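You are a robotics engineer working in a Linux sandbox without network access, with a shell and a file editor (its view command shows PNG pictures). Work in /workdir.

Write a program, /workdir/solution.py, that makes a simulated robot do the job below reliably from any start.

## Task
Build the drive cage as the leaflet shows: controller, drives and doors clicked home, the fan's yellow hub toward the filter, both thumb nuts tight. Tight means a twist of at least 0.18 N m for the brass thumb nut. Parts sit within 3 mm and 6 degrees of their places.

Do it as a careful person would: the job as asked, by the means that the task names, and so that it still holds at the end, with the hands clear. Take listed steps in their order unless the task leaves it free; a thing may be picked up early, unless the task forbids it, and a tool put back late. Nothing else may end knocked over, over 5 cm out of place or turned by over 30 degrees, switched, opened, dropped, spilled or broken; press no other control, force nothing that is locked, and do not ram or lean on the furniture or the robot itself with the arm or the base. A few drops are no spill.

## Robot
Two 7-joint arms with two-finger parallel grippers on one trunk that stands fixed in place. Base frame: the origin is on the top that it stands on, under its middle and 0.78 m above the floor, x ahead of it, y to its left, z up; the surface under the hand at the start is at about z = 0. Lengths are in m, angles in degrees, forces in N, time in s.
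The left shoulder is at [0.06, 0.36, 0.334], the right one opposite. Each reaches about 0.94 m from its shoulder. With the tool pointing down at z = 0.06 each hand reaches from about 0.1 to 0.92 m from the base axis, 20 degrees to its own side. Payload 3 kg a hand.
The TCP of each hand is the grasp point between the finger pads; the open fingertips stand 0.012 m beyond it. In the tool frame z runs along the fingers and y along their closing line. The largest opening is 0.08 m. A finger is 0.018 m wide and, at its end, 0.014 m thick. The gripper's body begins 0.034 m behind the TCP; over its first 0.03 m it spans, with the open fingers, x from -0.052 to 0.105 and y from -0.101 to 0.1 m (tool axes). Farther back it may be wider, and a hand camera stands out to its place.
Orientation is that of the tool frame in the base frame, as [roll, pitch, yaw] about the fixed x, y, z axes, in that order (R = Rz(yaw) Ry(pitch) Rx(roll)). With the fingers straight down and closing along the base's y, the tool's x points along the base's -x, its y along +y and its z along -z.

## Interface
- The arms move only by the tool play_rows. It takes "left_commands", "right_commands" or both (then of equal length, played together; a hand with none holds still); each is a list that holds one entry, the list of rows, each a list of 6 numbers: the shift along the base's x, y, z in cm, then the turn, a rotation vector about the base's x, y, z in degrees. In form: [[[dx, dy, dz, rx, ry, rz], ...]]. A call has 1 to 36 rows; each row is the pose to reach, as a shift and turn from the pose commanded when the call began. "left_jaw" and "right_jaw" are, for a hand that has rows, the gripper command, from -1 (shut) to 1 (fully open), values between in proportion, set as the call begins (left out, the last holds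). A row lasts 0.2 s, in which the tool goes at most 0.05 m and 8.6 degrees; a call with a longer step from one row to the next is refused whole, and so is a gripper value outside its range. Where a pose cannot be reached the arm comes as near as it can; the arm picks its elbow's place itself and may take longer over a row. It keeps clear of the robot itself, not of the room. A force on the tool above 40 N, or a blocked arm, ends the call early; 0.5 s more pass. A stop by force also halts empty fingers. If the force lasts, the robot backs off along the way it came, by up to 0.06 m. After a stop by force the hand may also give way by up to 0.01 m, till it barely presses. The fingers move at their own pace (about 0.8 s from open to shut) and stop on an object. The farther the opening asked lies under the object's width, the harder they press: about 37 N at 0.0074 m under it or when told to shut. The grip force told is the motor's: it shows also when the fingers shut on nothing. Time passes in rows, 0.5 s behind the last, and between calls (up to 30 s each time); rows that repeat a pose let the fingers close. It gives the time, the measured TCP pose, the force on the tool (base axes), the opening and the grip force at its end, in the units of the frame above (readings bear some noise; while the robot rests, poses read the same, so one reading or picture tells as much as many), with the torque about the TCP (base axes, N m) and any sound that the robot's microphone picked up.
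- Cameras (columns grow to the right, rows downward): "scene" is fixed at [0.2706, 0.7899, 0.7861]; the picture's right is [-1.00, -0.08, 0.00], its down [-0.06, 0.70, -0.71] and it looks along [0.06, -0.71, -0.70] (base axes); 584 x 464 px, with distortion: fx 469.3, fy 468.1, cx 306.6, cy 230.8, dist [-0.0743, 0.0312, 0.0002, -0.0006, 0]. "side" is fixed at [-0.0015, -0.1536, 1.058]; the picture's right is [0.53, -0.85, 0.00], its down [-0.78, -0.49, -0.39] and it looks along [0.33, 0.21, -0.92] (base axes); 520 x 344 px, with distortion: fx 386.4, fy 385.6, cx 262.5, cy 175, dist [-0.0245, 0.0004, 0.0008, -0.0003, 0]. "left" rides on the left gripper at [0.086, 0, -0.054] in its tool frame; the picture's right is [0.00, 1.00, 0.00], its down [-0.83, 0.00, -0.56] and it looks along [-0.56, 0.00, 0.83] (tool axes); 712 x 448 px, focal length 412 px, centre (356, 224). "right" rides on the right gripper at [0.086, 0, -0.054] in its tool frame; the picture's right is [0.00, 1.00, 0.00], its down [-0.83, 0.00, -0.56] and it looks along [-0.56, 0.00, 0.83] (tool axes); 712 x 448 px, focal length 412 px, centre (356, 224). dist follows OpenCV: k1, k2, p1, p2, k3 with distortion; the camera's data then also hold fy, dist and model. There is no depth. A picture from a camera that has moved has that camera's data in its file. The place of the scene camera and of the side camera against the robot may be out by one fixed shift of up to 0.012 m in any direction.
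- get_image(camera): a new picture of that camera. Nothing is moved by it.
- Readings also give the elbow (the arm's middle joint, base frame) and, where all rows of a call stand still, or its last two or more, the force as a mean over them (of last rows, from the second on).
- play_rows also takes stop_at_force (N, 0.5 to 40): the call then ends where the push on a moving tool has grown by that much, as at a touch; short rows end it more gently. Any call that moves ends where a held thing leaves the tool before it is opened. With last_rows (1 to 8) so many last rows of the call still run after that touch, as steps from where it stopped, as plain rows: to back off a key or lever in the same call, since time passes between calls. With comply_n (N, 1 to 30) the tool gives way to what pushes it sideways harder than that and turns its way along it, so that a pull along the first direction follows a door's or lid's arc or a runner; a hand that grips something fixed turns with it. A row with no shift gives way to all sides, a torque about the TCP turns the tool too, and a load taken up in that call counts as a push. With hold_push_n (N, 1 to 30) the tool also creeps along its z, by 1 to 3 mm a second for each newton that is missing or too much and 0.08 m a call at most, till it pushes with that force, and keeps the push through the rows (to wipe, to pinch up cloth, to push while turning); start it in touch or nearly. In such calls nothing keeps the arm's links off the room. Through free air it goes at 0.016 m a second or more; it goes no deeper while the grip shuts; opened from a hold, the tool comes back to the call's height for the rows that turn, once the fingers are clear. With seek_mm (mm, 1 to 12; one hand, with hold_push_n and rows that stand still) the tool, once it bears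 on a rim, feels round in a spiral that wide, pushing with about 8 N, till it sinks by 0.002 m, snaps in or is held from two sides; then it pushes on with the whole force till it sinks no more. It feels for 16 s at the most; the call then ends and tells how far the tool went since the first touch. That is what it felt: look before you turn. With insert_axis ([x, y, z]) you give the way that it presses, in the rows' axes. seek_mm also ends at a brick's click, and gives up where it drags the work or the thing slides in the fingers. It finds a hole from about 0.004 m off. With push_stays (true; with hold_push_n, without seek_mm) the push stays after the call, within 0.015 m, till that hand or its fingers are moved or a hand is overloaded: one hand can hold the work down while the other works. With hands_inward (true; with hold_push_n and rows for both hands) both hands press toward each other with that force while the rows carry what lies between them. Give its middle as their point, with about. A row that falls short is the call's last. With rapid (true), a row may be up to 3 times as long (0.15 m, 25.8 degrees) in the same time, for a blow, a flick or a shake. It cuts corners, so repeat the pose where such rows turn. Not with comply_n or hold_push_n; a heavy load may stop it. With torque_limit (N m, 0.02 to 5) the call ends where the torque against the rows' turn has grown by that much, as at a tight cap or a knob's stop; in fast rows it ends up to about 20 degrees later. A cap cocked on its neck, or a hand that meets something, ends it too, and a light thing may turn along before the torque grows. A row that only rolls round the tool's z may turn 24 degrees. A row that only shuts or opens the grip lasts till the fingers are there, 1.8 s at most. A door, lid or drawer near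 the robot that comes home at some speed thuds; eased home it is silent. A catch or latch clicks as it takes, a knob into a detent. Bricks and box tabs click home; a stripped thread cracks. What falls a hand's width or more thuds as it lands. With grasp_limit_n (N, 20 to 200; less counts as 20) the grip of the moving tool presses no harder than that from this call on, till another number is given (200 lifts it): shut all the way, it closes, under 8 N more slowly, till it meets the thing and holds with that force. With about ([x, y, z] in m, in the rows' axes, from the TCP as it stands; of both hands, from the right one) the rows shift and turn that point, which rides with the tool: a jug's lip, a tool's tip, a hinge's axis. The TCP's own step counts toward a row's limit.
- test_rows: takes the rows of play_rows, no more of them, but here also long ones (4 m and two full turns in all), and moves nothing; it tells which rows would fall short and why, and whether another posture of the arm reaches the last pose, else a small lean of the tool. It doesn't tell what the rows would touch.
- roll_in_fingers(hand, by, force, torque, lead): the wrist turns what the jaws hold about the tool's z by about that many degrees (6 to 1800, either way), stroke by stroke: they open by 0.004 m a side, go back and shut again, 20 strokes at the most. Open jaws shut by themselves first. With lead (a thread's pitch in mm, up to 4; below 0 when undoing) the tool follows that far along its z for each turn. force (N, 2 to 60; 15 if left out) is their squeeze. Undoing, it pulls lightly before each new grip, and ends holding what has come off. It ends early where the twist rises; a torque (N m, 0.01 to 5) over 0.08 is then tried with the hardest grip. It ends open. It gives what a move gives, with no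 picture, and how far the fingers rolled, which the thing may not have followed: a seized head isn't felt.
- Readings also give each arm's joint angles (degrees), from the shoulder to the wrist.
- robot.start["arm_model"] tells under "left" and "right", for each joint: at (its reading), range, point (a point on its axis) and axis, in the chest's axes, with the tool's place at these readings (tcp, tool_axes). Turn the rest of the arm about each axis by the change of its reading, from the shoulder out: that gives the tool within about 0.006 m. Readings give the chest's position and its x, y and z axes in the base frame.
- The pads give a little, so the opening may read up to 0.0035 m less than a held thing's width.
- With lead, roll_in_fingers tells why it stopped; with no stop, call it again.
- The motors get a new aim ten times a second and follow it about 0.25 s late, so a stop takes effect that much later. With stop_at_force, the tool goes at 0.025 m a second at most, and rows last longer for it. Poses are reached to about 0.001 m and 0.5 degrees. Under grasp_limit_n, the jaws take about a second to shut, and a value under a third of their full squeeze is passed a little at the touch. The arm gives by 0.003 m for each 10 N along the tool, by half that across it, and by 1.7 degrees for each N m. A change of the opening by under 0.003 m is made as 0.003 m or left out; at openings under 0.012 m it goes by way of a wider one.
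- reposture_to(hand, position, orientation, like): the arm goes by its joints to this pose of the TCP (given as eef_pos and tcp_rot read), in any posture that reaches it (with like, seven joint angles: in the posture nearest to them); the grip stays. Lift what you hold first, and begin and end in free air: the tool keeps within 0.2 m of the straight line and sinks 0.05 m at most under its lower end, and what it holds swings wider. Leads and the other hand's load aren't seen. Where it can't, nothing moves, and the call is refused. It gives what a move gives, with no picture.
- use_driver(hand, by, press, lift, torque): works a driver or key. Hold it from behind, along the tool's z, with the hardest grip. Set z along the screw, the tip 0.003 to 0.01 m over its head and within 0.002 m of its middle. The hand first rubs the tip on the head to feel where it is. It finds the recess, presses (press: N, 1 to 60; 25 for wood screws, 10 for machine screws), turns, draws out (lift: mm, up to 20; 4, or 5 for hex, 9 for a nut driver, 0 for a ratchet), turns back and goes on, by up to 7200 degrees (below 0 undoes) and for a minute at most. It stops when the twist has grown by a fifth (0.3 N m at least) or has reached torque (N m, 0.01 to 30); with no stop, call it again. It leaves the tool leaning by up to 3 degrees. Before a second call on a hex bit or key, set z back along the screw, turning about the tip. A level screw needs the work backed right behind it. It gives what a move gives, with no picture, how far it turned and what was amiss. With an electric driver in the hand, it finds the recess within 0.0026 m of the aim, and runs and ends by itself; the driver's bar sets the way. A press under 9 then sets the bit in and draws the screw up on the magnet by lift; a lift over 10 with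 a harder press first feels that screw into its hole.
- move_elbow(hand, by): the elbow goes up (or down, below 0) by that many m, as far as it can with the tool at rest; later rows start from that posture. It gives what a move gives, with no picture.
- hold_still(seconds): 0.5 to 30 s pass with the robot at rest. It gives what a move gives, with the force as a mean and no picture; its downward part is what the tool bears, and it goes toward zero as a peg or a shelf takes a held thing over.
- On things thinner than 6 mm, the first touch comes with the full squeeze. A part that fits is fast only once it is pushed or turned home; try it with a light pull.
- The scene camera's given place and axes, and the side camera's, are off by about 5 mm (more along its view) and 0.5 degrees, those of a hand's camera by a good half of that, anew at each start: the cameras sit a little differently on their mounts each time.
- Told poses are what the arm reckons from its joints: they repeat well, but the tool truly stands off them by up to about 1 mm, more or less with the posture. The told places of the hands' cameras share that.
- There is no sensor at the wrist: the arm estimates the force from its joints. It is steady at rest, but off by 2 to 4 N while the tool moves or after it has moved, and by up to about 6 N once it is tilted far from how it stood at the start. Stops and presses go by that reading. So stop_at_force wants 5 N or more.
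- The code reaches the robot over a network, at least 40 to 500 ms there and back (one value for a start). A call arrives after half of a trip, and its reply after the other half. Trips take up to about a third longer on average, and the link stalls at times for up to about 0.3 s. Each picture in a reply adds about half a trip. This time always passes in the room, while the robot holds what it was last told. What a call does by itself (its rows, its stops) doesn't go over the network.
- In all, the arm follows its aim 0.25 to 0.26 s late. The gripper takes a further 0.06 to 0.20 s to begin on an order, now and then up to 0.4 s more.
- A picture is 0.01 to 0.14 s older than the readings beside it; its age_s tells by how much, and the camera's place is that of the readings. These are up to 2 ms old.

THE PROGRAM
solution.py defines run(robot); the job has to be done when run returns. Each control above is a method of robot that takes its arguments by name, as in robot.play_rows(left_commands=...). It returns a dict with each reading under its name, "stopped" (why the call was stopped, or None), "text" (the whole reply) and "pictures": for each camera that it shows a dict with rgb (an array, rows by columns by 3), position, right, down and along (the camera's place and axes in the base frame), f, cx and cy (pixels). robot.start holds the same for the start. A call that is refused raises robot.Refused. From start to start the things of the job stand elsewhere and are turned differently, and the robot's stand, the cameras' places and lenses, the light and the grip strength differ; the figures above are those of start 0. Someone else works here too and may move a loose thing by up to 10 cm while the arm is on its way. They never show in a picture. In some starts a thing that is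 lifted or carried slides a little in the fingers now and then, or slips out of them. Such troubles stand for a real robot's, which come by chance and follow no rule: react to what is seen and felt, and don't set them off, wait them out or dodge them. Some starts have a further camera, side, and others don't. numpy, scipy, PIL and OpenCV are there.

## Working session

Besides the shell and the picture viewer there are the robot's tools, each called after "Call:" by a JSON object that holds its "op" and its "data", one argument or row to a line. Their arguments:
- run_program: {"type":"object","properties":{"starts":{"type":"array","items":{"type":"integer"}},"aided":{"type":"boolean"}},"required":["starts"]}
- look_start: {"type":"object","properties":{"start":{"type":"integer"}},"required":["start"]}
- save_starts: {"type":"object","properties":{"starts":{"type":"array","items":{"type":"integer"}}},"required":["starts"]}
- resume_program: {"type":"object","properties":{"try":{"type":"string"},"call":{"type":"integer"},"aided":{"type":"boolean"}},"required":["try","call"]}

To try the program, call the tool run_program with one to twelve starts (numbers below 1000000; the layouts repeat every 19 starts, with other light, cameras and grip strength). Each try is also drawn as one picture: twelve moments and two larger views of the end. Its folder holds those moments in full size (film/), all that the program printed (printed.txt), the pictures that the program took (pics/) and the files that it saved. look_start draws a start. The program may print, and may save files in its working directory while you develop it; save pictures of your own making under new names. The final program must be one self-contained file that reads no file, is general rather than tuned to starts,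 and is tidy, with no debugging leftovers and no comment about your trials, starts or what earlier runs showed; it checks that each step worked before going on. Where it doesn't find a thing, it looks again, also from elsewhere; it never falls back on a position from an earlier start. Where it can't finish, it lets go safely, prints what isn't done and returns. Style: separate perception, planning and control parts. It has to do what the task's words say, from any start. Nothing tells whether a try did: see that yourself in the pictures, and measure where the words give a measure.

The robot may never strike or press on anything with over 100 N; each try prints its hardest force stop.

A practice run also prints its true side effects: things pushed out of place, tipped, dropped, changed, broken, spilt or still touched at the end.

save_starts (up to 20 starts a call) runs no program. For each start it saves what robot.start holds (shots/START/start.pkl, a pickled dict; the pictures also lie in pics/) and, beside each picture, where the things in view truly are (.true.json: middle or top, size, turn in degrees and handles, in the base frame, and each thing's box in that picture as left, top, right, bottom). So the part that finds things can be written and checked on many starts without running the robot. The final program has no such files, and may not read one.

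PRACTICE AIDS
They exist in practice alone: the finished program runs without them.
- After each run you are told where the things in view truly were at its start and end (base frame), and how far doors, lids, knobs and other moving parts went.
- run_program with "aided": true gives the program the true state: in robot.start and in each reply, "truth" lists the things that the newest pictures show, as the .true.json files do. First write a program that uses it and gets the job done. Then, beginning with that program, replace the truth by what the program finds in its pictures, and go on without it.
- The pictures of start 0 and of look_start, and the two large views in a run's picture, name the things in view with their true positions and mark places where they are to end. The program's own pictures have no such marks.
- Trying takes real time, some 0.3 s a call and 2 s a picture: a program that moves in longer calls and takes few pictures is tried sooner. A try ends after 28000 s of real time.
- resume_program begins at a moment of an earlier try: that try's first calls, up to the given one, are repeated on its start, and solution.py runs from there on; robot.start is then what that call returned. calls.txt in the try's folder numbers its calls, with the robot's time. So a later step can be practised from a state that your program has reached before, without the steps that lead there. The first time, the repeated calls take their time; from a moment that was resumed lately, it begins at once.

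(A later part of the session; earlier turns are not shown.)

```bash
cd /workdir; cat src/f_kinematics.py src/g_clearance.py src/h_grasps.py
```

```text
# ======================================================================================
# Planning
# ======================================================================================

DOWN = frame((0, 0, 0), np.diag([-1.0, 1.0, -1.0]))  # the tool pointing down, its camera toward the robot


class Linkage:
    """The kinematics of one arm. Joint angles are in degrees, and all methods take many postures at once."""

    def __init__(self, model, chest):
        self.zero, self.range = np.array(model["at"], float), np.array(model["range"], float)
        self.points = carry(chest, model["point"])
        self.axes = unit(model["axis"]) @ chest[:3, :3].T
        self.tool = chest @ frame(model["tcp"], Rotation.from_matrix(np.array(model["tool_axes"]).T).as_matrix())
        self.cross = np.cross(np.eye(3)[None], self.axes[:, None])
        self.shoulder = self.points[0]

    def links(self, q):
        """How each link has moved from where it is in the model: rotations and shifts."""
        angles = np.radians(np.atleast_2d(q) - self.zero)[..., None, None]
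        turns = np.eye(3) + np.sin(angles) * self.cross + (1 - np.cos(angles)) * (self.cross @ self.cross)
        shifts = self.points - np.einsum("njab,jb->nja", turns, self.points)
        for j in range(1, 7):
            shifts[:, j] = shifts[:, j - 1] + np.einsum("nab,nb->na", turns[:, j - 1], shifts[:, j])
            turns[:, j] = turns[:, j - 1] @ turns[:, j]
        return turns, shifts

    def state(self, q):
        """Tool poses, and the points and directions of the joints' axes."""
        turns, shifts = self.links(q)
        tools = np.tile(np.eye(4), (len(turns), 1, 1))
        tools[:, :3, :3] = turns[:, 6] @ self.tool[:3, :3]
        tools[:, :3, 3] = turns[:, 6] @ self.tool[:3, 3] + shifts[:, 6]
        return tools, np.einsum("njab,jb->nja", turns, self.points) + shifts, np.einsum("njab,jb->nja", turns, self.axes)

    def follow(self, q, poses):
        """The postures that the arm takes along tool poses, by least change; None where it falls short."""
        path = [np.asarray(q, float)]
        for goal in poses:
            q = path[-1]
            for _ in range(8):
                (tool,), (points,), (axes,) = self.state(q)
                error = np.r_[goal[:3, 3] - tool[:3, 3], cv2.Rodrigues(goal[:3, :3] @ tool[:3, :3].T)[0].ravel()]
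                if np.linalg.norm(error) < 5e-4:
                    break
                jacobian = np.c_[np.cross(axes, tool[:3, 3] - points), axes].T
                q = q + np.degrees(jacobian.T @ np.linalg.solve(jacobian @ jacobian.T + 1e-5 * np.eye(6), error))
            if np.linalg.norm(error) > 2e-3 or self.leeway(q) < 1.5 or np.abs(q - path[-1]).max() > 35:
                return None
            path.append(q)

    def postures(self, goal):
        """All postures for a tool pose, found for a row of angles of the last joint; the easiest first."""
        shoulder, elbow, wrist = self.points[0], self.points[3], self.points[4]
        last = np.radians(np.arange(self.range[6, 0] + 6, self.range[6, 1] - 5, 4.0) - self.zero[6])
        moved = goal @ inverse(self.tool)
        undo = self.spin(6, -last)
        sixth = moved[:3, :3] @ undo
        centre = carry(moved, self.points[6] + undo @ (wrist - self.points[6]))
        upper, fore = (v - self.axes[3] * (v @ self.axes[3]) for v in (shoulder - elbow, wrist - elbow))
        cosine = (upper @ upper + fore @ fore - np.sum((centre - shoulder) ** 2, 1)) / (
            2 * np.linalg.norm(upper) * np.linalg.norm(fore))
        folded = self.angle_about(3, fore, upper)
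        bend = folded - np.sign(folded) * np.arccos(np.clip(cosine, -1, 1))
        seen_from_wrist = np.einsum("nba,nb->na", sixth, shoulder - centre)
        seen_from_forearm = elbow - wrist + self.spin(3, -bend) @ (shoulder - elbow)
        found = []
        for wrist_side, shoulder_side in itertools.product((-1, 1), repeat=2):
            q5, q6, wrist_fits = self.two_turns(4, 5, seen_from_wrist, seen_from_forearm, wrist_side)
            third = sixth @ self.spin(5, -q6) @ self.spin(4, -q5) @ self.spin(3, -bend)
            q1, q2, _ = self.two_turns(0, 1, np.tile(self.axes[2], (len(last), 1)), third @ self.axes[2], shoulder_side)
            rest = self.spin(1, -q2) @ self.spin(0, -q1) @ third
            q3 = self.angle_about(2, self.axes[3], rest @ self.axes[3])
            q = self.zero + np.degrees(np.c_[q1, q2, q3, bend, q5, q6, last])
            q = (q - self.range.mean(1) + 180) % 360 - 180 + self.range.mean(1)
            found.append(q[wrist_fits & (np.abs(cosine) < 1) & (self.leeway(q) > 4)])
        found = np.vstack(found)
        return found[np.argsort(self.strain(found))] if len(found) else found

    def spin(self, joint, angles):
        angles, cross = angles[:, None, None], self.cross[joint]
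        return np.eye(3) + np.sin(angles) * cross + (1 - np.cos(angles)) * (cross @ cross)

    def angle_about(self, joint, a, b):
        axis = self.axes[joint]
        return np.arctan2(np.cross(a, b) @ axis, np.sum(a * b, -1) - (a @ axis) * (b @ axis))

    def two_turns(self, outer, inner, a, b, side):
        """The angles of two joints at right angles that turn the vectors a into b."""
        u, v = self.axes[outer], self.axes[inner]
        rest = np.sum(a * a, 1) - (b @ u) ** 2 - (a @ v) ** 2
        between = np.outer(b @ u, u) + np.outer(a @ v, v) + side * np.outer(np.sqrt(np.abs(rest)), np.cross(u, v))
        return self.angle_about(outer, between, b), self.angle_about(inner, a, between), rest > 0

    def strain(self, q):
        """How awkward postures are: a swung-out elbow, a twisted wrist, joints near their limits."""
        axes = self.state(q)[2]
        near = np.maximum(0, 1 - np.minimum(q - self.range[:, 0], self.range[:, 1] - q) / [30, 30, 30, 12, 30, 25, 30])
        return 1.5 * np.abs(axes[:, 3, 2]) + np.abs(q[:, 2]) / 200 + np.abs(q[:, 4]) / 300 + 2 * np.sum(near ** 2, 1)

    def leeway(self, q):
        """Degrees from the nearest joint limit."""
        return np.minimum(q - self.range[:, 0], self.range[:, 1] - q).min(-1)


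PALM = Boxes.spanning((pm(22), pm(103), (-62, -34)), (pm(31), pm(103), (-100, -62)), (pm(30), pm(92), (-152, -100)),
                      ((-52, -20), pm(19), (-88, -46)), ((71, 113), pm(15), (-88, -45)), ((20, 75), pm(11), (-95, -56)),
                      (pm(45), pm(45), (-160, -98)), margin=3)


def finger_boxes(opening):
    face = opening / MM / 2
    return Boxes.spanning(*[(pm(width), (s * (face + inner), s * (face + outer)), span) for s in (-1, 1)
                            for width, inner, outer, span in ((9.2, 0, 14, (-6.5, 12.2)), (10, 2, 17, (-11, -6.5)),
                                                              (10.5, 2, 21.5, (-17, -11)), (10.5, 2, 26, (-36, -17)))])


def hand_boxes(opening):
    return PALM + finger_boxes(opening)


ROLLING = Boxes.spanning((pm(110), pm(110), (-100, -34)))  # the room that the hand sweeps as it rolls
PALM_SHAPE = Shape([Solid(corners / MM, "finger", plain=True) for corners in PALM.grown(-2).corners()])


class ArmBody:
    """The links of an arm as boxes, each with its margin."""

    def __init__(self, linkage):
        self.linkage = linkage
        points, axes = linkage.points, linkage.axes
        upward = axes[2] * np.sign(axes[2] @ (points[3] - points[0]))
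        forward = axes[4] * np.sign(axes[4] @ (points[4] - points[3]))

        along = linkage.tool[:3, 2]
        knuckle = points[6] + along * ((points[4] - points[6]) @ along)

        def link(index, origin, y, z, *spans):
            pose = frame(origin, np.c_[np.cross(y, z), y, z])
            return index, Boxes.spanning(*spans, margin=8).at(pose)

        self.links = [
            link(0, points[0], axes[1], np.array([0, 0, 1.0]), (pm(56), pm(125), (-130, 56))),
            link(2, points[0], axes[3], upward, (pm(56), pm(56), (135, 330))),
            link(2, points[3], axes[3], upward, (pm(56), pm(112), pm(56))),
            link(4, points[4], axes[5], forward, (pm(54), pm(54), (-410, -170)), (pm(46), (-10, 130), (-200, 48))),
            link(5, points[4], axes[5], along, (pm(46), pm(52), pm(48))),
            link(5, knuckle, axes[5], along, (pm(45), pm(45), (-84, 52)))]
        x, y = points[0, :2] / MM
        self.base = Boxes.spanning(((x - 160, x + 75), (y - 97, y + 97), (0, 65)),
                                   ((x - 130, x + 62), (y - 62, y + 62), (0, 150)),
                                   ((x - 62, x + 62), (y - 62, y + 62), (150, 390)), margin=3)

    def boxes(self, q, which=slice(None)):
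        turns, shifts = self.linkage.links(q)
        poses = np.tile(np.eye(4), turns.shape[:2] + (1, 1))
        poses[..., :3, :3], poses[..., :3, 3] = turns, shifts
        return sum((boxes.at(poses[:, index]) for index, boxes in self.links[which]), NO_BOXES)


# --- Grasps.

class Grasp:
    """How the tool holds a part: its pose in the part's frame, the width between the pads, and the opening
    that the fingers come with. Of the grasps in one family only the best that fits is tried."""

    def __init__(self, hold, width, opening, cost=0.0, family=None, slack=0.0):
        self.hold, self.width, self.opening, self.cost, self.family = hold, width, opening, cost, family
        self.slack = slack  # how much the width may change as the part settles between the pads


PAD = np.array(list(itertools.product(np.linspace(-8, 8, 7), [0], np.linspace(-6, 10.5, 12)))) * MM


def pinches(kind, across, faces, patch, points, leans, spares=(12, 8), cost=0.0):
    """Grasps that close along the part's "x" or "y" on two faces. `patch` is their extent in the other two
    axes, where the TCP lies at one of `points`; all in mm. The tool leans about the closing line."""
    axis, width, grasps = "xy".index(across), np.ptp(faces) * MM, []
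    upright = turn("z", 90 - 90 * axis) @ DOWN
    for (u, v), lean, flip in itertools.product(points, leans, (0, 180)):
        hold = shift(*np.insert([u, v], axis, np.mean(faces)) * MM) @ turn(across, lean) @ upright @ turn("z", flip)
        pad = np.delete(carry(hold, PAD), axis, 1) / MM
        touching = np.all((pad >= np.min(patch, 1)) & (pad <= np.max(patch, 1)), 1).mean()
        if touching >= 0.14:
            grasps += [Grasp(hold, width, min(0.08, width + spare * MM),
                             cost + (1 - touching) + abs(u - points[0][0]) / 100 + 0.15 * rank,
                             (across, faces, lean, flip, round(u / 20))) for rank, spare in enumerate(spares)]
    return [g for g, room in zip(grasps, hand_room(grasps, np.eye(4), HULLS[kind])) if room > 0.8 * MM]


def hand_room(grasps, pose, room):
    """For each grasp of a part at `pose`, the gap between the open hand and the room."""
    gaps, openings = np.zeros(len(grasps)), np.round([g.opening for g in grasps], 4)
    for opening in np.unique(openings):
        same = np.flatnonzero(openings == opening)
        tools = pose @ np.array([grasps[i].hold for i in same])
        gaps[same] = hand_boxes(opening).at(tools).clearances(room, far=0.004).reshape(len(same), -1).min(1)
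    return gaps


def grid(us, vs):
    return list(itertools.product(us, vs))


@functools.cache
def grasps_of(kind):
    """Plates are taken by their faces, or by their edges where they lie flat; doors by the ends of their grip."""
    upright, steep = (0, 12, -12, 24, -24), (0, 66, -66, 75, -75)
    if kind == "controller":
        return (pinches(kind, "x", (-4, 4), (pm(19.5), (3, 52.5)), grid((0, 7, -7), (46, 49, 52)), upright, (10, 8))
                + pinches(kind, "y", pm(35), ((-8, 4), pm(55)), grid(range(-10, 9), (46,)), steep, (10,), 0.6))
    if kind == "drive":
        return (pinches(kind, "x", pm(3.5), (pm(35), pm(50)), grid((0, 12, -12, 24, -24), (43, 47)), upright)
                + pinches(kind, "y", pm(35), (pm(3.5), pm(50)), grid(range(-12, 13), (43,)), steep, (10,), 0.6))
    if kind == "fan":
        return (pinches(kind, "x", pm(7.5), (pm(35), pm(35)), grid((0, 12, -12), (30,)), upright)
                + pinches(kind, "y", pm(35), (pm(7.5), pm(35)), grid(range(-10, 11, 2), (29,)), steep, (10,), 0.6))
    if kind == "filter":
        return (pinches(kind, "x", pm(2.5), ((-29, -5), (40, 64.5)), grid((-17,), (58, 61)), upright)
                + pinches(kind, "y", pm(34), (pm(3.5), (-64, 46)), grid(range(-12, 13), (38,)), steep, (12,), 0.6))
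    if kind == "door":
        return pinches(kind, "y", (-34.3, -2.3), (pm(4), (-0.9, 14.4)), grid([0, *range(-12, 13)], range(7, 19)),
                       (0, 15, -15, 70, -70, 80, -80, 100, -100, 115, -115), (10, 6))
    if kind == "bar":
        return pinches(kind, "y", pm(9), (pm(110), pm(4)), grid((0, 38, -38, 44, -44), (4, 9.5)), (0,), (10, 7))
    return [Grasp(turn("z", yaw) @ g.hold, g.width, g.opening, g.cost, yaw) for yaw in range(0, 360, 30)
            for g in pinches(kind, "y", pm(12.8), (pm(9), (-2.5, 6.5)), [(0, 7.5), (0, 10)], (0,))[::2]]


@functools.cache
def skin_of(kind):
    """Points all over a part's surface."""
    shape, random, points = SHAPES[kind], np.random.default_rng(0), [SHAPES[kind].points]
    for eye in itertools.product((-1, 1), repeat=3):
        aims = random.uniform(shape.corners.min(0), shape.corners.max(0), (1500, 3))
        depth = shape.cast(np.array(eye, float), unit(aims - eye))[0]
        points.append((eye + unit(aims - eye) * depth[:, None])[np.isfinite(depth)])
    return np.vstack(points)


def rough_grasps(thing):
    """Grasps from above on whatever edges a part offers as it lies: good enough to move it to a better spot."""
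    skin, middle = carry(thing.pose, skin_of(thing.kind)), carry(thing.pose, thing.shape.centre)
    long = thing.pose[:2, np.argmax(np.ptp(thing.shape.corners, axis=0) * np.linalg.norm(thing.pose[:2, :3], axis=0))]
    turns = range(0, 360, 30 if thing.kind == "nut" else 90)
    lowest, highest, grasps = skin[:, 2].min(), skin[:, 2].max(), []
    for yaw, lean, along, depth in itertools.product(turns, (0, 20, -20, 38, -38), (0, 0.4, -0.4, 0.7, -0.7), (8, 4, 0, -4, -8)):
        tool = shift(*middle[:2], highest - depth * MM) @ turn("z", yaw + np.degrees(np.arctan2(long[1], long[0])))
        tool = tool @ shift(x=along * thing.shape.radius) @ turn("y", lean) @ DOWN
        local = carry(inverse(tool), skin)
        between = local[np.all((local[:, ::2] >= PAD.min(0)[::2]) & (local[:, ::2] <= PAD.max(0)[::2]), 1)]
        if len(between) < 15 or not 3 * MM < np.ptp(between[:, 1]) < 0.072:
            continue
        low, high = between[:, 1].min(), between[:, 1].max()
        first, second = (between[np.abs(between[:, 1] - face) < 0.6 * MM][:, ::2] for face in (low, high))
        askew = np.linalg.norm(first[:, None] - second, axis=2).min() / (high - low)
        if askew < 0.45:
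            cost = 2 + askew + abs(along) / 2 + (tool[2, 3] - lowest) * 10 + np.abs(np.r_[first, second][:, 0].mean()) * 50
            grasps += [Grasp(inverse(thing.pose) @ tool @ shift(y=(low + high) / 2), high - low,
                             min(0.08, high - low + spare * MM), cost + 0.2 * rank, ("rough", yaw, lean), slack=0.004)
                       for rank, spare in enumerate((14, 9))]
    return [g for g, room in zip(grasps, hand_room(grasps, np.eye(4), HULLS[thing.kind])) if room > -MM]
```

```bash
cd /workdir; cat src/i_planner.py
```

```text
# --- Ways for the arms.

CRUISE = 0.19  # nothing but the leaflet is higher than this
HOVER, RELEASE = 0.008, 0.007  # a part is lined up this far over its mouth; the fingers let go by so much
FINGERTIP, LEAST_OPENING = 0.0122, 0.0125
NUT_OPENING, NUT_HOLD = 0.036, 0.0105  # the fingers around a nut on its stud, and the TCP over its middle
NUT_START = 0.005  # a nut meets the thread a little more than this over its seat
PRESS_POINTS = {"controller": (-3.2, 0, 55), "drive": (0, 0, 50), "fan": (0, 0, 35), "filter": (0, -17, 64.5),
                "door": (0, -11, 14.4), "bar": (0, 0, 4)}
AIMS = ("ready", "upright", "elsewhere")  # why a part is set down: to go in next, to turn it, or only to free it
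ROUTE_MARGIN, LINK_MARGIN, HAND_MARGIN = 0.015, 0.006, 0.0008


def trace(start, *goals, step=0.012, turn_step=6.0):
    """Poses in even steps along straight lines through the goals."""
    poses = []
    for goal in goals:
        distance, angle = gap_between(start, goal)
        count = int(max(1, np.ceil(distance / step), np.ceil(angle / turn_step)))
        poses += blend(start, goal, np.arange(1, count + 1) / count)
        start = goal
    return poses


def raised(pose, gear, height=CRUISE):
    """The pose straight above, at which all of the gear is at least at that height."""
    return shift(z=max(0.0, height - gear.at(pose).corners()[..., 2].min())) @ pose


def released(grasp):
    """The opening at which the fingers have let go."""
    return float(np.clip(grasp.width + RELEASE, LEAST_OPENING, 0.08))


def lean_of(tool):
    return 180 - tilt_of(tool)


class Way:
    """A stretch of tool poses. The arm comes to the first one through free air with `gear` (its hand and load),
    and goes on in straight lines; `checks` are pairs of boxes (hand, room) that must stay apart there."""

    def __init__(self, arm, poses, gear, checks=()):
        self.arm, self.poses, self.gear, self.checks = arm, poses, gear, checks
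        self.postures, self.cost = None, np.inf


class Planner:
    def __init__(self, scene, arms):
        self.scene, self.arms = scene, arms

    def room(self, without=()):
        return sum((arm.body.base for arm in self.arms), self.scene.boxes(without))

    def partner(self, arm):
        return next(other for other in self.arms if other is not arm)

    @staticmethod
    def sweep(arm, postures, gear):
        return arm.body.boxes(postures, slice(1, None)) + gear.at(arm.linkage.state(postures)[0])

    def follows(self, way, posture, room):
        """The postures along a way from a first one, if the arm can follow it and its links stay clear."""
        postures = way.arm.linkage.follow(posture, trace(way.poses[0], *way.poses, step=0.04, turn_step=10))
        if postures is None or way.arm.linkage.leeway(postures).min() < 4:
            return None
        return postures if way.arm.body.boxes(postures, slice(1, None)).clearance(room) > LINK_MARGIN else None

    def solve(self, way, room):
        """Chooses the postures for a way. Returns it, or None where there are none."""
        arm = way.arm
        if (way.gear.at(way.poses[0]).clearance(room) < ROUTE_MARGIN + 0.003
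                or any(hand.clearance(around) < HAND_MARGIN for hand, around in way.checks)):
            return None
        starts = arm.linkage.postures(way.poses[0])
        if not len(starts):
            return None
        efforts = arm.linkage.strain(starts) + np.abs(starts - arm.q).max(1) / 300
        tried = []
        for index in np.argsort(efforts):
            if len(tried) == 10 or efforts[index] > way.cost:
                break
            if all(np.abs(starts[index] - q).max() > 12 for q in tried):
                tried.append(starts[index])
                if self.sweep(arm, starts[index], way.gear).clearance(room) > ROUTE_MARGIN + 0.003:
                    postures = self.follows(way, starts[index], room)
                    if postures is not None:
                        cost = arm.linkage.strain(postures).max() + np.abs(starts[index] - arm.q).max() / 300
                        if cost < way.cost:
                            way.postures, way.cost = postures, cost
        return way if way.postures is not None else None

    def shortcut(self, way, room):
        """The postures of a short straight move to the start of a way, where that does as well as a route."""
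        arm = way.arm
        distance, angle = gap_between(arm.aim, way.poses[0])
        if distance > 0.2 or angle > 45:
            return None
        postures = self.follows(Way(arm, [arm.aim, way.poses[0]], way.gear), arm.q, room)
        onward = None if postures is None else self.follows(way, postures[-1], room)
        if (onward is None or arm.linkage.strain(onward).max() > way.cost + 0.3
                or arm.gear().at(trace(arm.aim, way.poses[0])).clearance(room) < min(
                    ROUTE_MARGIN, arm.gear().at(arm.aim).clearance(room) - MM)):
            return None
        return np.vstack([postures, onward])

    # Routes through free air: straight lines in the joints.

    def swing(self, arm, a, b):
        return a + np.linspace(0, 1, 2 + int(np.abs(b - a).max() / 4))[:, None] * (b - a)

    def passable(self, arm, a, b, gear, room, margin):
        postures = self.swing(arm, a, b)
        points = arm.linkage.state(postures)[0][:, :3, 3]
        line = unit(points[-1] - points[0])
        along = np.clip((points - points[0]) @ line, 0, np.linalg.norm(points[-1] - points[0]))
        return (np.linalg.norm(points - points[0] - np.outer(along, line), axis=1).max() < 0.17
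                and points[:, 2].min() > points[[0, -1], 2].min() - 0.035
                and self.sweep(arm, postures, gear).clearance(room) > margin)

    def stopovers(self, arm, goal, gear, room):
        """Free postures that a route to the goal may pass through."""
        random = np.random.default_rng(1)
        shares = random.uniform(-0.1, 1.1, (240, 1))
        spread = np.array([18, 18, 12, 18, 12, 18, 20]) * np.linspace(0.4, 1.8, len(shares))[:, None]
        postures = arm.q + shares * (goal - arm.q) + spread * random.normal(size=spread.shape)
        tools = arm.linkage.state(postures)[0]
        postures = postures[(arm.linkage.leeway(postures) > 10) & (tools[:, 2, 2] < -0.5) & (tools[:, 2, 3] > CRUISE)
                            & (arm.linkage.strain(postures) < 1.6)]
        return list(itertools.islice((q for q in postures if self.sweep(arm, q, gear).clearance(room) > 0.025), 45))

    def route(self, arm, goal, gear, room, banned=()):
        """The postures by which the arm gets to a goal posture, or None."""
        margin = min(ROUTE_MARGIN, self.sweep(arm, np.array([arm.q, goal]), gear).clearance(room) - 0.002)
        if margin < -0.012:
            return None
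        if not banned and self.passable(arm, arm.q, goal, gear, room, margin):
            return [goal]
        stops = [arm.q, goal] + self.stopovers(arm, goal, gear, room)
        queue, reached = [(0.0, 0.0, [0])], set()
        while queue:
            _, cost, path = heapq.heappop(queue)
            if path[-1] in reached:
                continue
            if len(path) > 1:
                a, b = stops[path[-2]], stops[path[-1]]
                if (len(path) == 2 and any(np.abs(b - q).max() < 1 for q in banned)
                        or not self.passable(arm, a, b, gear, room, margin)):
                    continue
            if path[-1] == 1:
                return [stops[i] for i in path[1:]]
            reached.add(path[-1])
            for index in set(range(len(stops))) - reached:
                total = cost + 30 + np.abs(stops[index] - stops[path[-1]]).max()
                heapq.heappush(queue, (total + np.abs(goal - stops[index]).max() + 30 * (index != 1), total, path + [index]))
        return None

    # Ways to look, to stand aside, to pick and to place.

    def viewings(self, arm, target, views, blinds=NO_BOXES, avoid=NO_BOXES):
        """Yields the ways to those views (distance, heading, pitch from straight down) that can be taken."""
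        room = self.room([self.partner(arm).load])
        for distance, yaw, pitch in views:
            optic = np.degrees(np.arccos(arm.mount[2, 2]))
            tool = turn("z", yaw) @ turn("y", optic - pitch) @ DOWN
            camera = tool @ arm.mount
            tool[:3, 3] = target - distance * camera[:3, 2] - camera[:3, 3]
            ray = Boxes.spanning((pm(1), pm(1), (20, distance / MM - 60))).at(tool @ arm.mount)
            if ray.clearance(blinds) > 0:
                way = self.solve(Way(arm, [tool], arm.gear()), room + avoid)
                if way and way.cost < 2.0:
                    yield way

    def observings(self, way, place):
        """Yields ways for the other hand to see a part that comes along a way into its place, by its face."""
        other, cage = self.partner(way.arm), self.scene.cage
        target = carry(cage.pose, [*place.pose[:2, 3], RIM * MM + 0.03])
        yaw = -other.side * abs(heading(cage.pose))
        views = [(d, yaw + more, pitch) for pitch, more, d in itertools.product((55, 45), (0, 20, -20, 45, -45), (0.33, 0.4))]
        avoid = (self.sweep(way.arm, way.postures, way.gear) + way.arm.boxes()).grown(12)
        return self.viewings(other, target, views, PALM.at(way.poses[1]), avoid)

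    def parkings(self, arm, avoid):
        """Yields ways to poses that leave the room `avoid` free."""
        room = self.room([arm.load]) + avoid
        for x, y, z, yaw in ((0.4, 0.42, 0.42, 0), (0.3, 0.42, 0.55, 0), (0.45, 0.44, 0.62, 0), (0.35, 0.55, 0.5, 30),
                             (0.2, 0.4, 0.7, 0), (0.5, 0.3, 0.75, 0)):
            way = self.solve(Way(arm, [shift(x, arm.side * y, z) @ turn("z", arm.side * yaw) @ DOWN], arm.gear()), room)
            if way:
                yield way

    def picking(self, arm, thing, grasp):
        """The way to a grasp from where the hand's camera sees it, and up again."""
        tool, hand = thing.pose @ grasp.hold, hand_boxes(grasp.opening)
        room, others = self.room(), self.room([thing])
        top = raised(tool, HULLS[thing.kind].at(inverse(grasp.hold)) + hand)
        for back in (max(0.11, 0.2 - tool[2, 3]), 0.11):
            entry = tool @ shift(z=-back)
            checks = [(hand.at(trace(entry, tool)), room), (hand.at(trace(tool, top)), others)]
            way = self.solve(Way(arm, [entry, tool, top], hand, checks), room)
            if way:
                return way
        return None

    def lowest_rise(self, arm, grasp, place, seated):
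        """How far over its seat a part still is where the hand can take it no lower; None if that is too high."""
        rises = np.arange(place.drop, (NUT_START if place.kind == "nut" else 0) - 1e-6, -MM)
        hands = hand_boxes(released(grasp)).at([shift(z=z) @ seated @ grasp.hold for z in rises])
        free = hands.clearances(self.room([arm.load]), far=0.004).reshape(len(rises), -1).min(1)
        count = np.cumprod(free > 1.5 * HAND_MARGIN).sum()
        return rises[count - 1] if count else None

    def placing(self, arm, kind, grasp, place, symmetries=None):
        """The way that brings a held part over its place and as far down as the hand can go."""
        room, hand = self.room([arm.load]), hand_boxes(released(grasp))
        gear, best = hand + HULLS[kind].at(inverse(grasp.hold)), None
        for symmetry in symmetries or place.symmetries:
            seated = self.scene.cage.pose @ place.pose @ symmetry
            rise = self.lowest_rise(arm, grasp, place, seated)
            if rise is not None:
                lowest, hover = (shift(z=z) @ seated @ grasp.hold for z in (rise, place.entry + HOVER))
                entry = raised(hover, gear)
                way = self.solve(Way(arm, [entry, hover, lowest], gear, [(hand.at(trace(entry, hover)), room)]), room)
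                if way and (best is None or way.cost < best.cost):
                    way.symmetry, best = symmetry, way
        return best

    def handiest(self, ways, last):
        """Of some ways the one that is easiest, with the arm that was used last if that will do."""
        room = self.room()
        return min(filter(None, (self.solve(way, room) for way in ways)), default=None,
                   key=lambda way: way.cost + (way.arm is not last) + gap_between(way.arm.aim, way.poses[0])[1] / 100)

    def pressing(self, thing, rise, last):
        """The way of shut fingertips onto a part that stands over its seat: above it, touching it, and home."""
        hand, ways = hand_boxes(0.0), []
        for arm, yaw in grid(self.arms, (90, -90, 0, 180)):
            home = thing.pose @ shift(*np.array(PRESS_POINTS[thing.kind]) * MM) @ shift(z=FINGERTIP) @ turn("z", yaw) @ DOWN
            touch = shift(z=max(rise, 0.0)) @ home
            checks = [(hand.at(shift(z=-2 * MM) @ home), self.room([thing]))]
            ways.append(Way(arm, [raised(touch, hand), touch, home], hand_boxes(arm.gap), checks))
        return self.handiest(ways, last)

    def screwing(self, nut, rise, last):
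        """The way of open fingers down around a nut on its stud, with room for the wrist to roll."""
        hand, ways = hand_boxes(NUT_OPENING), []
        for arm, yaw in grid(self.arms, range(0, 360, 45)):
            tool = shift(*nut.pose[:3, 3]) @ shift(z=max(rise, 0.0) + NUT_HOLD) @ turn("z", yaw) @ DOWN
            ways.append(Way(arm, [raised(tool, hand), tool], hand + ROLLING))
        return self.handiest(ways, last)

    def lowerings(self, arm, thing):
        """Yields ways straight down onto free spots of the table, for a part whose hold isn't known."""
        room, size = self.room([thing]), thing.shape.radius / MM
        gear = hand_boxes(arm.gap) + Boxes.spanning((pm(size), pm(size), (0, 2 * size)))
        for spot, yaw in grid(self.free_spots(arm, thing)[:8], (0, 45, -45, 90, -90)):
            tool = shift(*spot, FINGERTIP + 2 * MM) @ turn("z", yaw) @ DOWN
            checks = [(hand_boxes(0.08).at(trace(shift(z=0.2) @ tool, tool)), room)]
            way = self.solve(Way(arm, [raised(tool, gear, 0.05), tool], arm.gear(), checks), room)
            if way:
                yield way

    def grasp_options(self, thing, arms, grasps=None):
        """Triples of a cost, an arm and a grasp that leaves the hand clear of everything, the likeliest first."""
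        grasps = [g for g in (grasps_of(thing.kind) if grasps is None else grasps) if lean_of(thing.pose @ g.hold) < 48]
        best = {}
        for grasp, gap in zip(grasps, hand_room(grasps, thing.pose, self.room([thing]))):
            cost = grasp.cost + lean_of(thing.pose @ grasp.hold) / 100 + max(0.0, 0.002 - gap) * 100
            if gap > 1.3 * HAND_MARGIN and cost < best.get(grasp.family, (np.inf,))[0]:
                best[grasp.family] = cost, grasp
        options = [(cost + max(0.0, -thing.pose[1, 3] * arm.side) * 3 + thing.tries.count((arm, grasp.family)), arm, grasp)
                   for cost, grasp in best.values() for arm in arms]
        return sorted(options, key=lambda option: option[0])

    def grasp_again(self, arm, thing, grasp, planned):
        """The grasp of the same family for a part that was seen anew; None if the part is far from where it was
        planned for, or if none fits."""
        if thing.kind == "nut":
            thing.pose = thing.pose @ turn("z", heading(inverse(thing.pose) @ planned))
        distance, angle = gap_between(planned, thing.pose)
        if distance > 0.015 or angle > 12:
            return None
        family = [g for g in (rough_grasps(thing) if grasp.slack else grasps_of(thing.kind)) if g.family == grasp.family]
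        return next((option[2] for option in self.grasp_options(thing, [arm], family)), None)

    def fetching(self, thing, place, arms, last=None, enough=0.0):
        """The best arm, grasp and way to pick a part so that it can go straight into its place."""
        best = (np.inf, None)
        for cost, arm, grasp in self.grasp_options(thing, arms):
            cost += 0.0 if arm is last else 0.3
            if cost + 0.5 < best[0]:
                placing = self.placing(arm, thing.kind, grasp, place)
                way = placing and self.picking(arm, thing, grasp)
                if way and cost + way.cost + placing.cost < best[0]:
                    best = cost + way.cost + placing.cost, (thing, grasp, way)
                    if best[0] < enough:
                        break
        return best

    def next_pick(self, things, place, last):
        """The part, grasp and way to pick next: for the place if one will do, else to set it down in a better way."""
        plan = min((self.fetching(thing, place, self.arms, last) for thing in things), key=lambda option: option[0])[1]
        if plan:
            return plan
        for aim in AIMS:
            options = [(*option, thing) for thing in things
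                       for option in self.grasp_options(thing, self.arms, rough_grasps(thing) if aim == "elsewhere" else None)]
            for _, arm, grasp, thing in sorted(options, key=lambda option: option[0]):
                way = self.stances_for(thing, grasp, aim) and self.picking(arm, thing, grasp)
                if way and self.setting_down(arm, thing, grasp, place, aim):
                    return thing, grasp, way
        raise Trouble(f"no hand can take a {place.kind}")

    @staticmethod
    def stances_for(thing, grasp, aim):
        """The poses at the table's origin in which a grasp can set a part down for an aim, the most upright first."""
        tilt, lying = tilt_of(thing.pose), frame((0, 0, 0), thing.pose[:3, :3])
        limit = {"ready": 45 if thing.kind == "door" else 95, "upright": tilt - 10, "elsewhere": tilt + 10}[aim]
        poses = [s.pose for s in sorted(STANCES[thing.kind], key=lambda s: s.tilt) if s.steady and s.tilt < limit]
        if aim == "elsewhere":
            poses.append(shift(z=-carry(lying, thing.shape.corners)[:, 2].min()) @ lying)
        return [pose for pose in poses if lean_of(pose @ grasp.hold) < 48
                and hand_boxes(released(grasp)).at(pose @ grasp.hold).corners()[..., 2].min() > -2 * MM]

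    def free_spots(self, arm, thing):
        """Points on the table with room around them, those that lie well for the arm first."""
        (near, far), (right, left) = self.scene.extent
        points = np.array(grid(np.arange(max(near, 0.15), far - 0.08, 0.03), np.arange(right + 0.08, left - 0.08, 0.03)))
        probes = Boxes.spanning((pm(1), pm(1), (2, 100))).at([shift(x, y) for x, y in points])
        things = sum((t.boxes() for t in self.scene.things if t is not thing), MAST)
        gaps = probes.clearances(sum((other.body.base for other in self.arms), things), far=0.12)
        costs = (np.linalg.norm(points - [0.48, 0.25 * arm.side], axis=1)
                 + 0.5 * np.linalg.norm(points - thing.pose[:2, 3], axis=1) - 3 * gaps)
        spots = []
        for index in np.argsort(costs):
            if gaps[index] > thing.shape.radius + 0.015 and all(np.linalg.norm(points[index] - s) > 0.07 for s in spots):
                spots.append(points[index])
        return spots

    def setting_down(self, arm, thing, grasp, place, aim):
        """A pose on the table that serves an aim, and the way to set the part down in it; None if there is none."""
        room, hand = self.room([thing]), hand_boxes(released(grasp))
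        gear, now = hand + HULLS[thing.kind].at(inverse(grasp.hold)), thing.pose @ grasp.hold
        for stance, spot in grid(self.stances_for(thing, grasp, aim), self.free_spots(arm, thing)[:10]):
            poses = [shift(*spot) @ turn("z", yaw) @ stance for yaw in range(0, 360, 30)]
            best = None
            for pose in sorted(poses, key=lambda p: gap_between(p @ grasp.hold, now)[1]):
                tool = shift(z=max(0.8 * MM, MM - hand.at(pose @ grasp.hold).corners()[..., 2].min())) @ pose @ grasp.hold
                entry, away = raised(tool, gear, 0.1), tool @ shift(z=-0.11)
                checks = [(hand.at(trace(entry, tool, away)), room)]
                way = self.solve(Way(arm, [entry, tool, away], gear, checks), room)
                if way and way.cost < 1.5 and (best is None or way.cost < best[1].cost - 0.3):
                    if self.could_take(thing, pose, place, aim):
                        best = pose, way
            if best:
                return best
        return None

    def could_take(self, thing, pose, place, aim):
        """Whether a part could be taken on from a pose: into its place, or else into a more upright stance."""
        now, thing.pose = thing.pose, pose
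        try:
            return self.fetching(thing, place, self.arms, enough=np.inf)[1] is not None or aim != "ready" and any(
                self.stances_for(thing, grasp, "upright") and self.picking(arm, thing, grasp)
                for _, arm, grasp in self.grasp_options(thing, self.arms))
        finally:
            thing.pose = now
```

```bash
cd /workdir; cat src/j_motion.py
```

```text
# ======================================================================================
# Control
# ======================================================================================

EMPTY_GAP = 0.0004  # shut fingers with nothing between them read less than this
NUT_TWIST, NUT_LEAD = 0.3, 1.0  # N m and mm


class Trouble(Exception):
    """A step didn't go as planned."""


class NoWay(Trouble):
    """An arm finds no route."""


def nearest_rotation(matrix):
    left, _, right = np.linalg.svd(np.asarray(matrix, float))
    return left @ right


def camera_axes(data):
    return nearest_rotation(np.c_[data["right"], data["down"], data["along"]])


class Arm:
    """The state of one arm. `aim` is the commanded pose and `tool` the measured one."""

    def __init__(self, hand, start):
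        self.hand, self.load, self.grasp = hand, None, None
        chest = frame(start["chest position"], nearest_rotation(np.transpose(start["chest axes"])))
        self.linkage = Linkage(start["arm_model"][hand], chest)
        self.body = ArmBody(self.linkage)
        self.side = np.sign(self.linkage.shoulder[1])
        self.home = shift(0.4, 0.42 * self.side, 0.42) @ DOWN
        self.read(start)
        self.aim = self.tool
        self.mount = inverse(self.tool) @ frame(start["pictures"][hand]["position"], camera_axes(start["pictures"][hand]))

    def read(self, reply):
        def value(name):
            return np.array(reply[f"{self.hand}_{name}"], float)

        self.q, self.gap, self.force = value("joint angles"), float(value("finger_gap")), value("force")
        self.tool = frame(value("eef_pos"), Rotation.from_euler("xyz", value("tcp_rot"), degrees=True).as_matrix())
        if self.load:
            self.load.pose = self.tool @ inverse(self.grasp.hold)

    def take(self, thing, grasp):
        """Notes that the fingers hold a thing where it now is."""
        thing.doubts *= thing is self.load
        self.load, self.grasp = thing, copy.copy(grasp)
        self.grasp.hold = inverse(thing.pose) @ self.tool

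    def gear(self):
        """The hand and what it holds, in the tool frame."""
        held = HULLS[self.load.kind].at(inverse(self.grasp.hold)) if self.load else NO_BOXES
        return hand_boxes(self.gap) + held

    def boxes(self):
        return self.body.boxes(self.q) + self.gear().at(self.tool)

    def grips(self, grasp):
        return max(0.0015, grasp.width - grasp.slack - 0.0038) < self.gap < grasp.width + grasp.slack + 0.002


class Motion:
    """Moves the arms and takes their pictures."""

    def __init__(self, robot, arms, planner):
        self.robot, self.arms, self.planner = robot, arms, planner
        self.clicks = 0

    def call(self, control, **arguments):
        log_before()  #D
        reply = getattr(self.robot, control)(**arguments)
        for arm in self.arms:
            arm.read(reply)
        self.clicks += any(sound in str(reply.get("heard")) for sound in ("snap", "click"))
        log_reply(control, reply)  #D
        return reply

    def snap(self, arm):
        reply = self.robot.get_image(camera=arm.hand)
        data = reply["pictures"][arm.hand]
        other = self.planner.partner(arm)
        tool = frame(arm.tool[:3, 3], camera_axes(data) @ arm.mount[:3, :3].T)
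        fingers = fingers_shape(arm.gap)
        around = MAST + arm.body.base + other.body.base + arm.body.boxes(arm.q, slice(3)) + other.boxes()
        picture = Picture(data, arm.hand, tool, arm.gap,
                          [(fingers, tool), (fingers_shape(other.gap), other.tool), (PALM_SHAPE, other.tool)],
                          [carry(tool, solid.corners) for solid in fingers.solids] + list(around.corners()))
        log_picture(reply, picture)  #D
        return picture

    def move(self, arm, *goals, step=0.04, guard=None, opening=None):
        """Moves in straight lines through the goals. With `guard` it stops where the force has grown by so many
        newtons, and returns whether it got there."""
        poses = trace(arm.aim, *goals, step=step, turn_step=min(8.0, 400 * step))
        while poses:
            start, batch, poses = arm.aim, poses[:35], poses[35:]
            rows = [np.r_[(p[:3, 3] - start[:3, 3]) * 100, np.degrees(rotation_vector(p[:3, :3] @ start[:3, :3].T))].tolist()
                    for p in batch + batch[-1:]]
            arguments = {f"{arm.hand}_commands": [rows]}
            if guard:
                arguments["stop_at_force"] = guard
            if opening is not None:
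                arguments[f"{arm.hand}_jaw"] = float(np.clip(opening / 0.04 - 1, -1, 1))
            stopped = self.call("play_rows", **arguments)["stopped"]
            arm.aim = batch[-1]
            if stopped:
                self.stopped_on(arm, trace(start, *batch, step=0.2 * MM), stopped)
                if guard and "the force on the tool" in stopped:
                    return False
                raise Trouble(f"the {arm.hand} arm was stopped: {stopped}")
        distance, angle = gap_between(arm.aim, arm.tool)
        if not guard and (distance > 0.004 or angle > 2.5):
            arm.aim = arm.tool
            raise Trouble(f"the {arm.hand} arm fell short")
        return True

    @staticmethod
    def stopped_on(arm, line, why):
        """After a stop the commanded pose is the measured one, or the nearest to it on the line."""
        nearest = min(line, key=lambda pose: np.linalg.norm(pose[:3, 3] - arm.tool[:3, 3]))
        arm.aim = nearest if "row's line" in why else arm.tool

    def set_fingers(self, arm, opening):
        if abs(opening - arm.gap) > MM:
            self.move(arm, arm.aim, opening=opening)

    def screw(self, arm, degrees):
        """Turns a nut between the fingers clockwise, following its thread. Returns whether it came tight."""
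        reply = self.call("roll_in_fingers", hand=arm.hand, by=float(degrees), force=15, torque=NUT_TWIST, lead=NUT_LEAD)
        arm.aim = shift(*arm.tool[:3, 3]) @ turn("z", heading(arm.tool) + 180) @ DOWN
        log(" roll", reply["text"][:reply["text"].index("t: ")], reply["stopped"], arm.tool)  #D
        return "rose to the torque" in reply["text"]

    def swing(self, arm, posture, pose):
        """Goes by the joints to a pose. Returns False if the robot refuses."""
        try:
            reply = self.call("reposture_to", hand=arm.hand, position=pose[:3, 3].tolist(), like=posture.tolist(),
                              orientation=Rotation.from_matrix(pose[:3, :3]).as_euler("xyz", degrees=True).tolist())
        except self.robot.Refused:
            log("refused", arm.hand, arm.q, posture)  #D
            return False
        log(" swing", arm.hand, np.abs(arm.q - posture).max())  #D
        distance, angle = gap_between(pose, arm.tool)
        arm.aim = pose
        if reply["stopped"] or distance > 0.004 or angle > 2.5:
            arm.aim = arm.tool
            raise Trouble(f"the {arm.hand} arm didn't get there: {reply['stopped']}")
        return True

    def reach(self, way, may_disturb=True):
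        """Brings an arm to the start of a way. The other arm stands aside where it is too near."""
        arm, planner = way.arm, self.planner
        partner, room, banned = planner.partner(arm), planner.room([arm.load]), []
        needed = planner.sweep(arm, way.postures, way.gear)
        for _ in range(10):
            around = room if may_disturb else room + partner.boxes().grown(15)
            near = planner.shortcut(way, around)
            route = [] if near is not None else planner.route(arm, way.postures[0], arm.gear(), around, banned)
            if route is None:
                break
            postures = near if near is not None else np.vstack(
                [planner.swing(arm, a, b) for a, b in zip([arm.q] + route, route)])
            if may_disturb and not self.stand_aside(partner, needed + planner.sweep(arm, postures, arm.gear()), banned):
                may_disturb = False
                if not self.stand_aside(partner, needed):
                    break
            elif near is not None:
                self.move(arm, way.poses[0])
                return
            elif self.swing(arm, route[0], way.poses[0] if len(route) == 1 else arm.linkage.state(route[0])[0][0]):
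                if len(route) == 1:
                    return
                banned = []
            else:
                banned.append(route[0])
        raise NoWay(f"there is no free way for the {arm.hand} arm")

    def reach_any(self, ways, may_disturb=True):
        """Goes to the first of a few ways that there is a route to; returns it, or None."""
        for way in itertools.islice(ways, 4):
            try:
                self.reach(way, may_disturb)
                return way
            except NoWay:
                pass
        return None

    def stand_aside(self, arm, needed, wide=False):
        """Moves an arm out of the room that the other one needs. Returns False if it can't."""
        margin = 90 if wide else 25
        if needed.clearance(arm.boxes().grown(margin)) > 0:
            return True
        ways = self.planner.parkings(arm, (needed + self.planner.partner(arm).boxes()).grown(margin))
        return self.reach_any(ways, may_disturb=False) is not None

    def rise(self, arm):
        """Takes a hand up into free air by the first of some straight ways that is clear."""
        room = self.planner.room([arm.load])
        for back in (0.0, 0.04, 0.1):
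            away = arm.aim @ shift(z=-back)
            poses = [away, raised(away, arm.gear())]
            hands = hand_boxes(arm.gap).at(trace(arm.aim, *poses))
            if hands.clearance(room) > min(0.0, hand_boxes(arm.gap).at(arm.aim).clearance(room)) - MM:
                break
        else:
            poses = [raised(arm.aim, arm.gear())]
        self.move(arm, blend(arm.aim, poses[0], [1])[0], *poses[1:], step=0.02)
```

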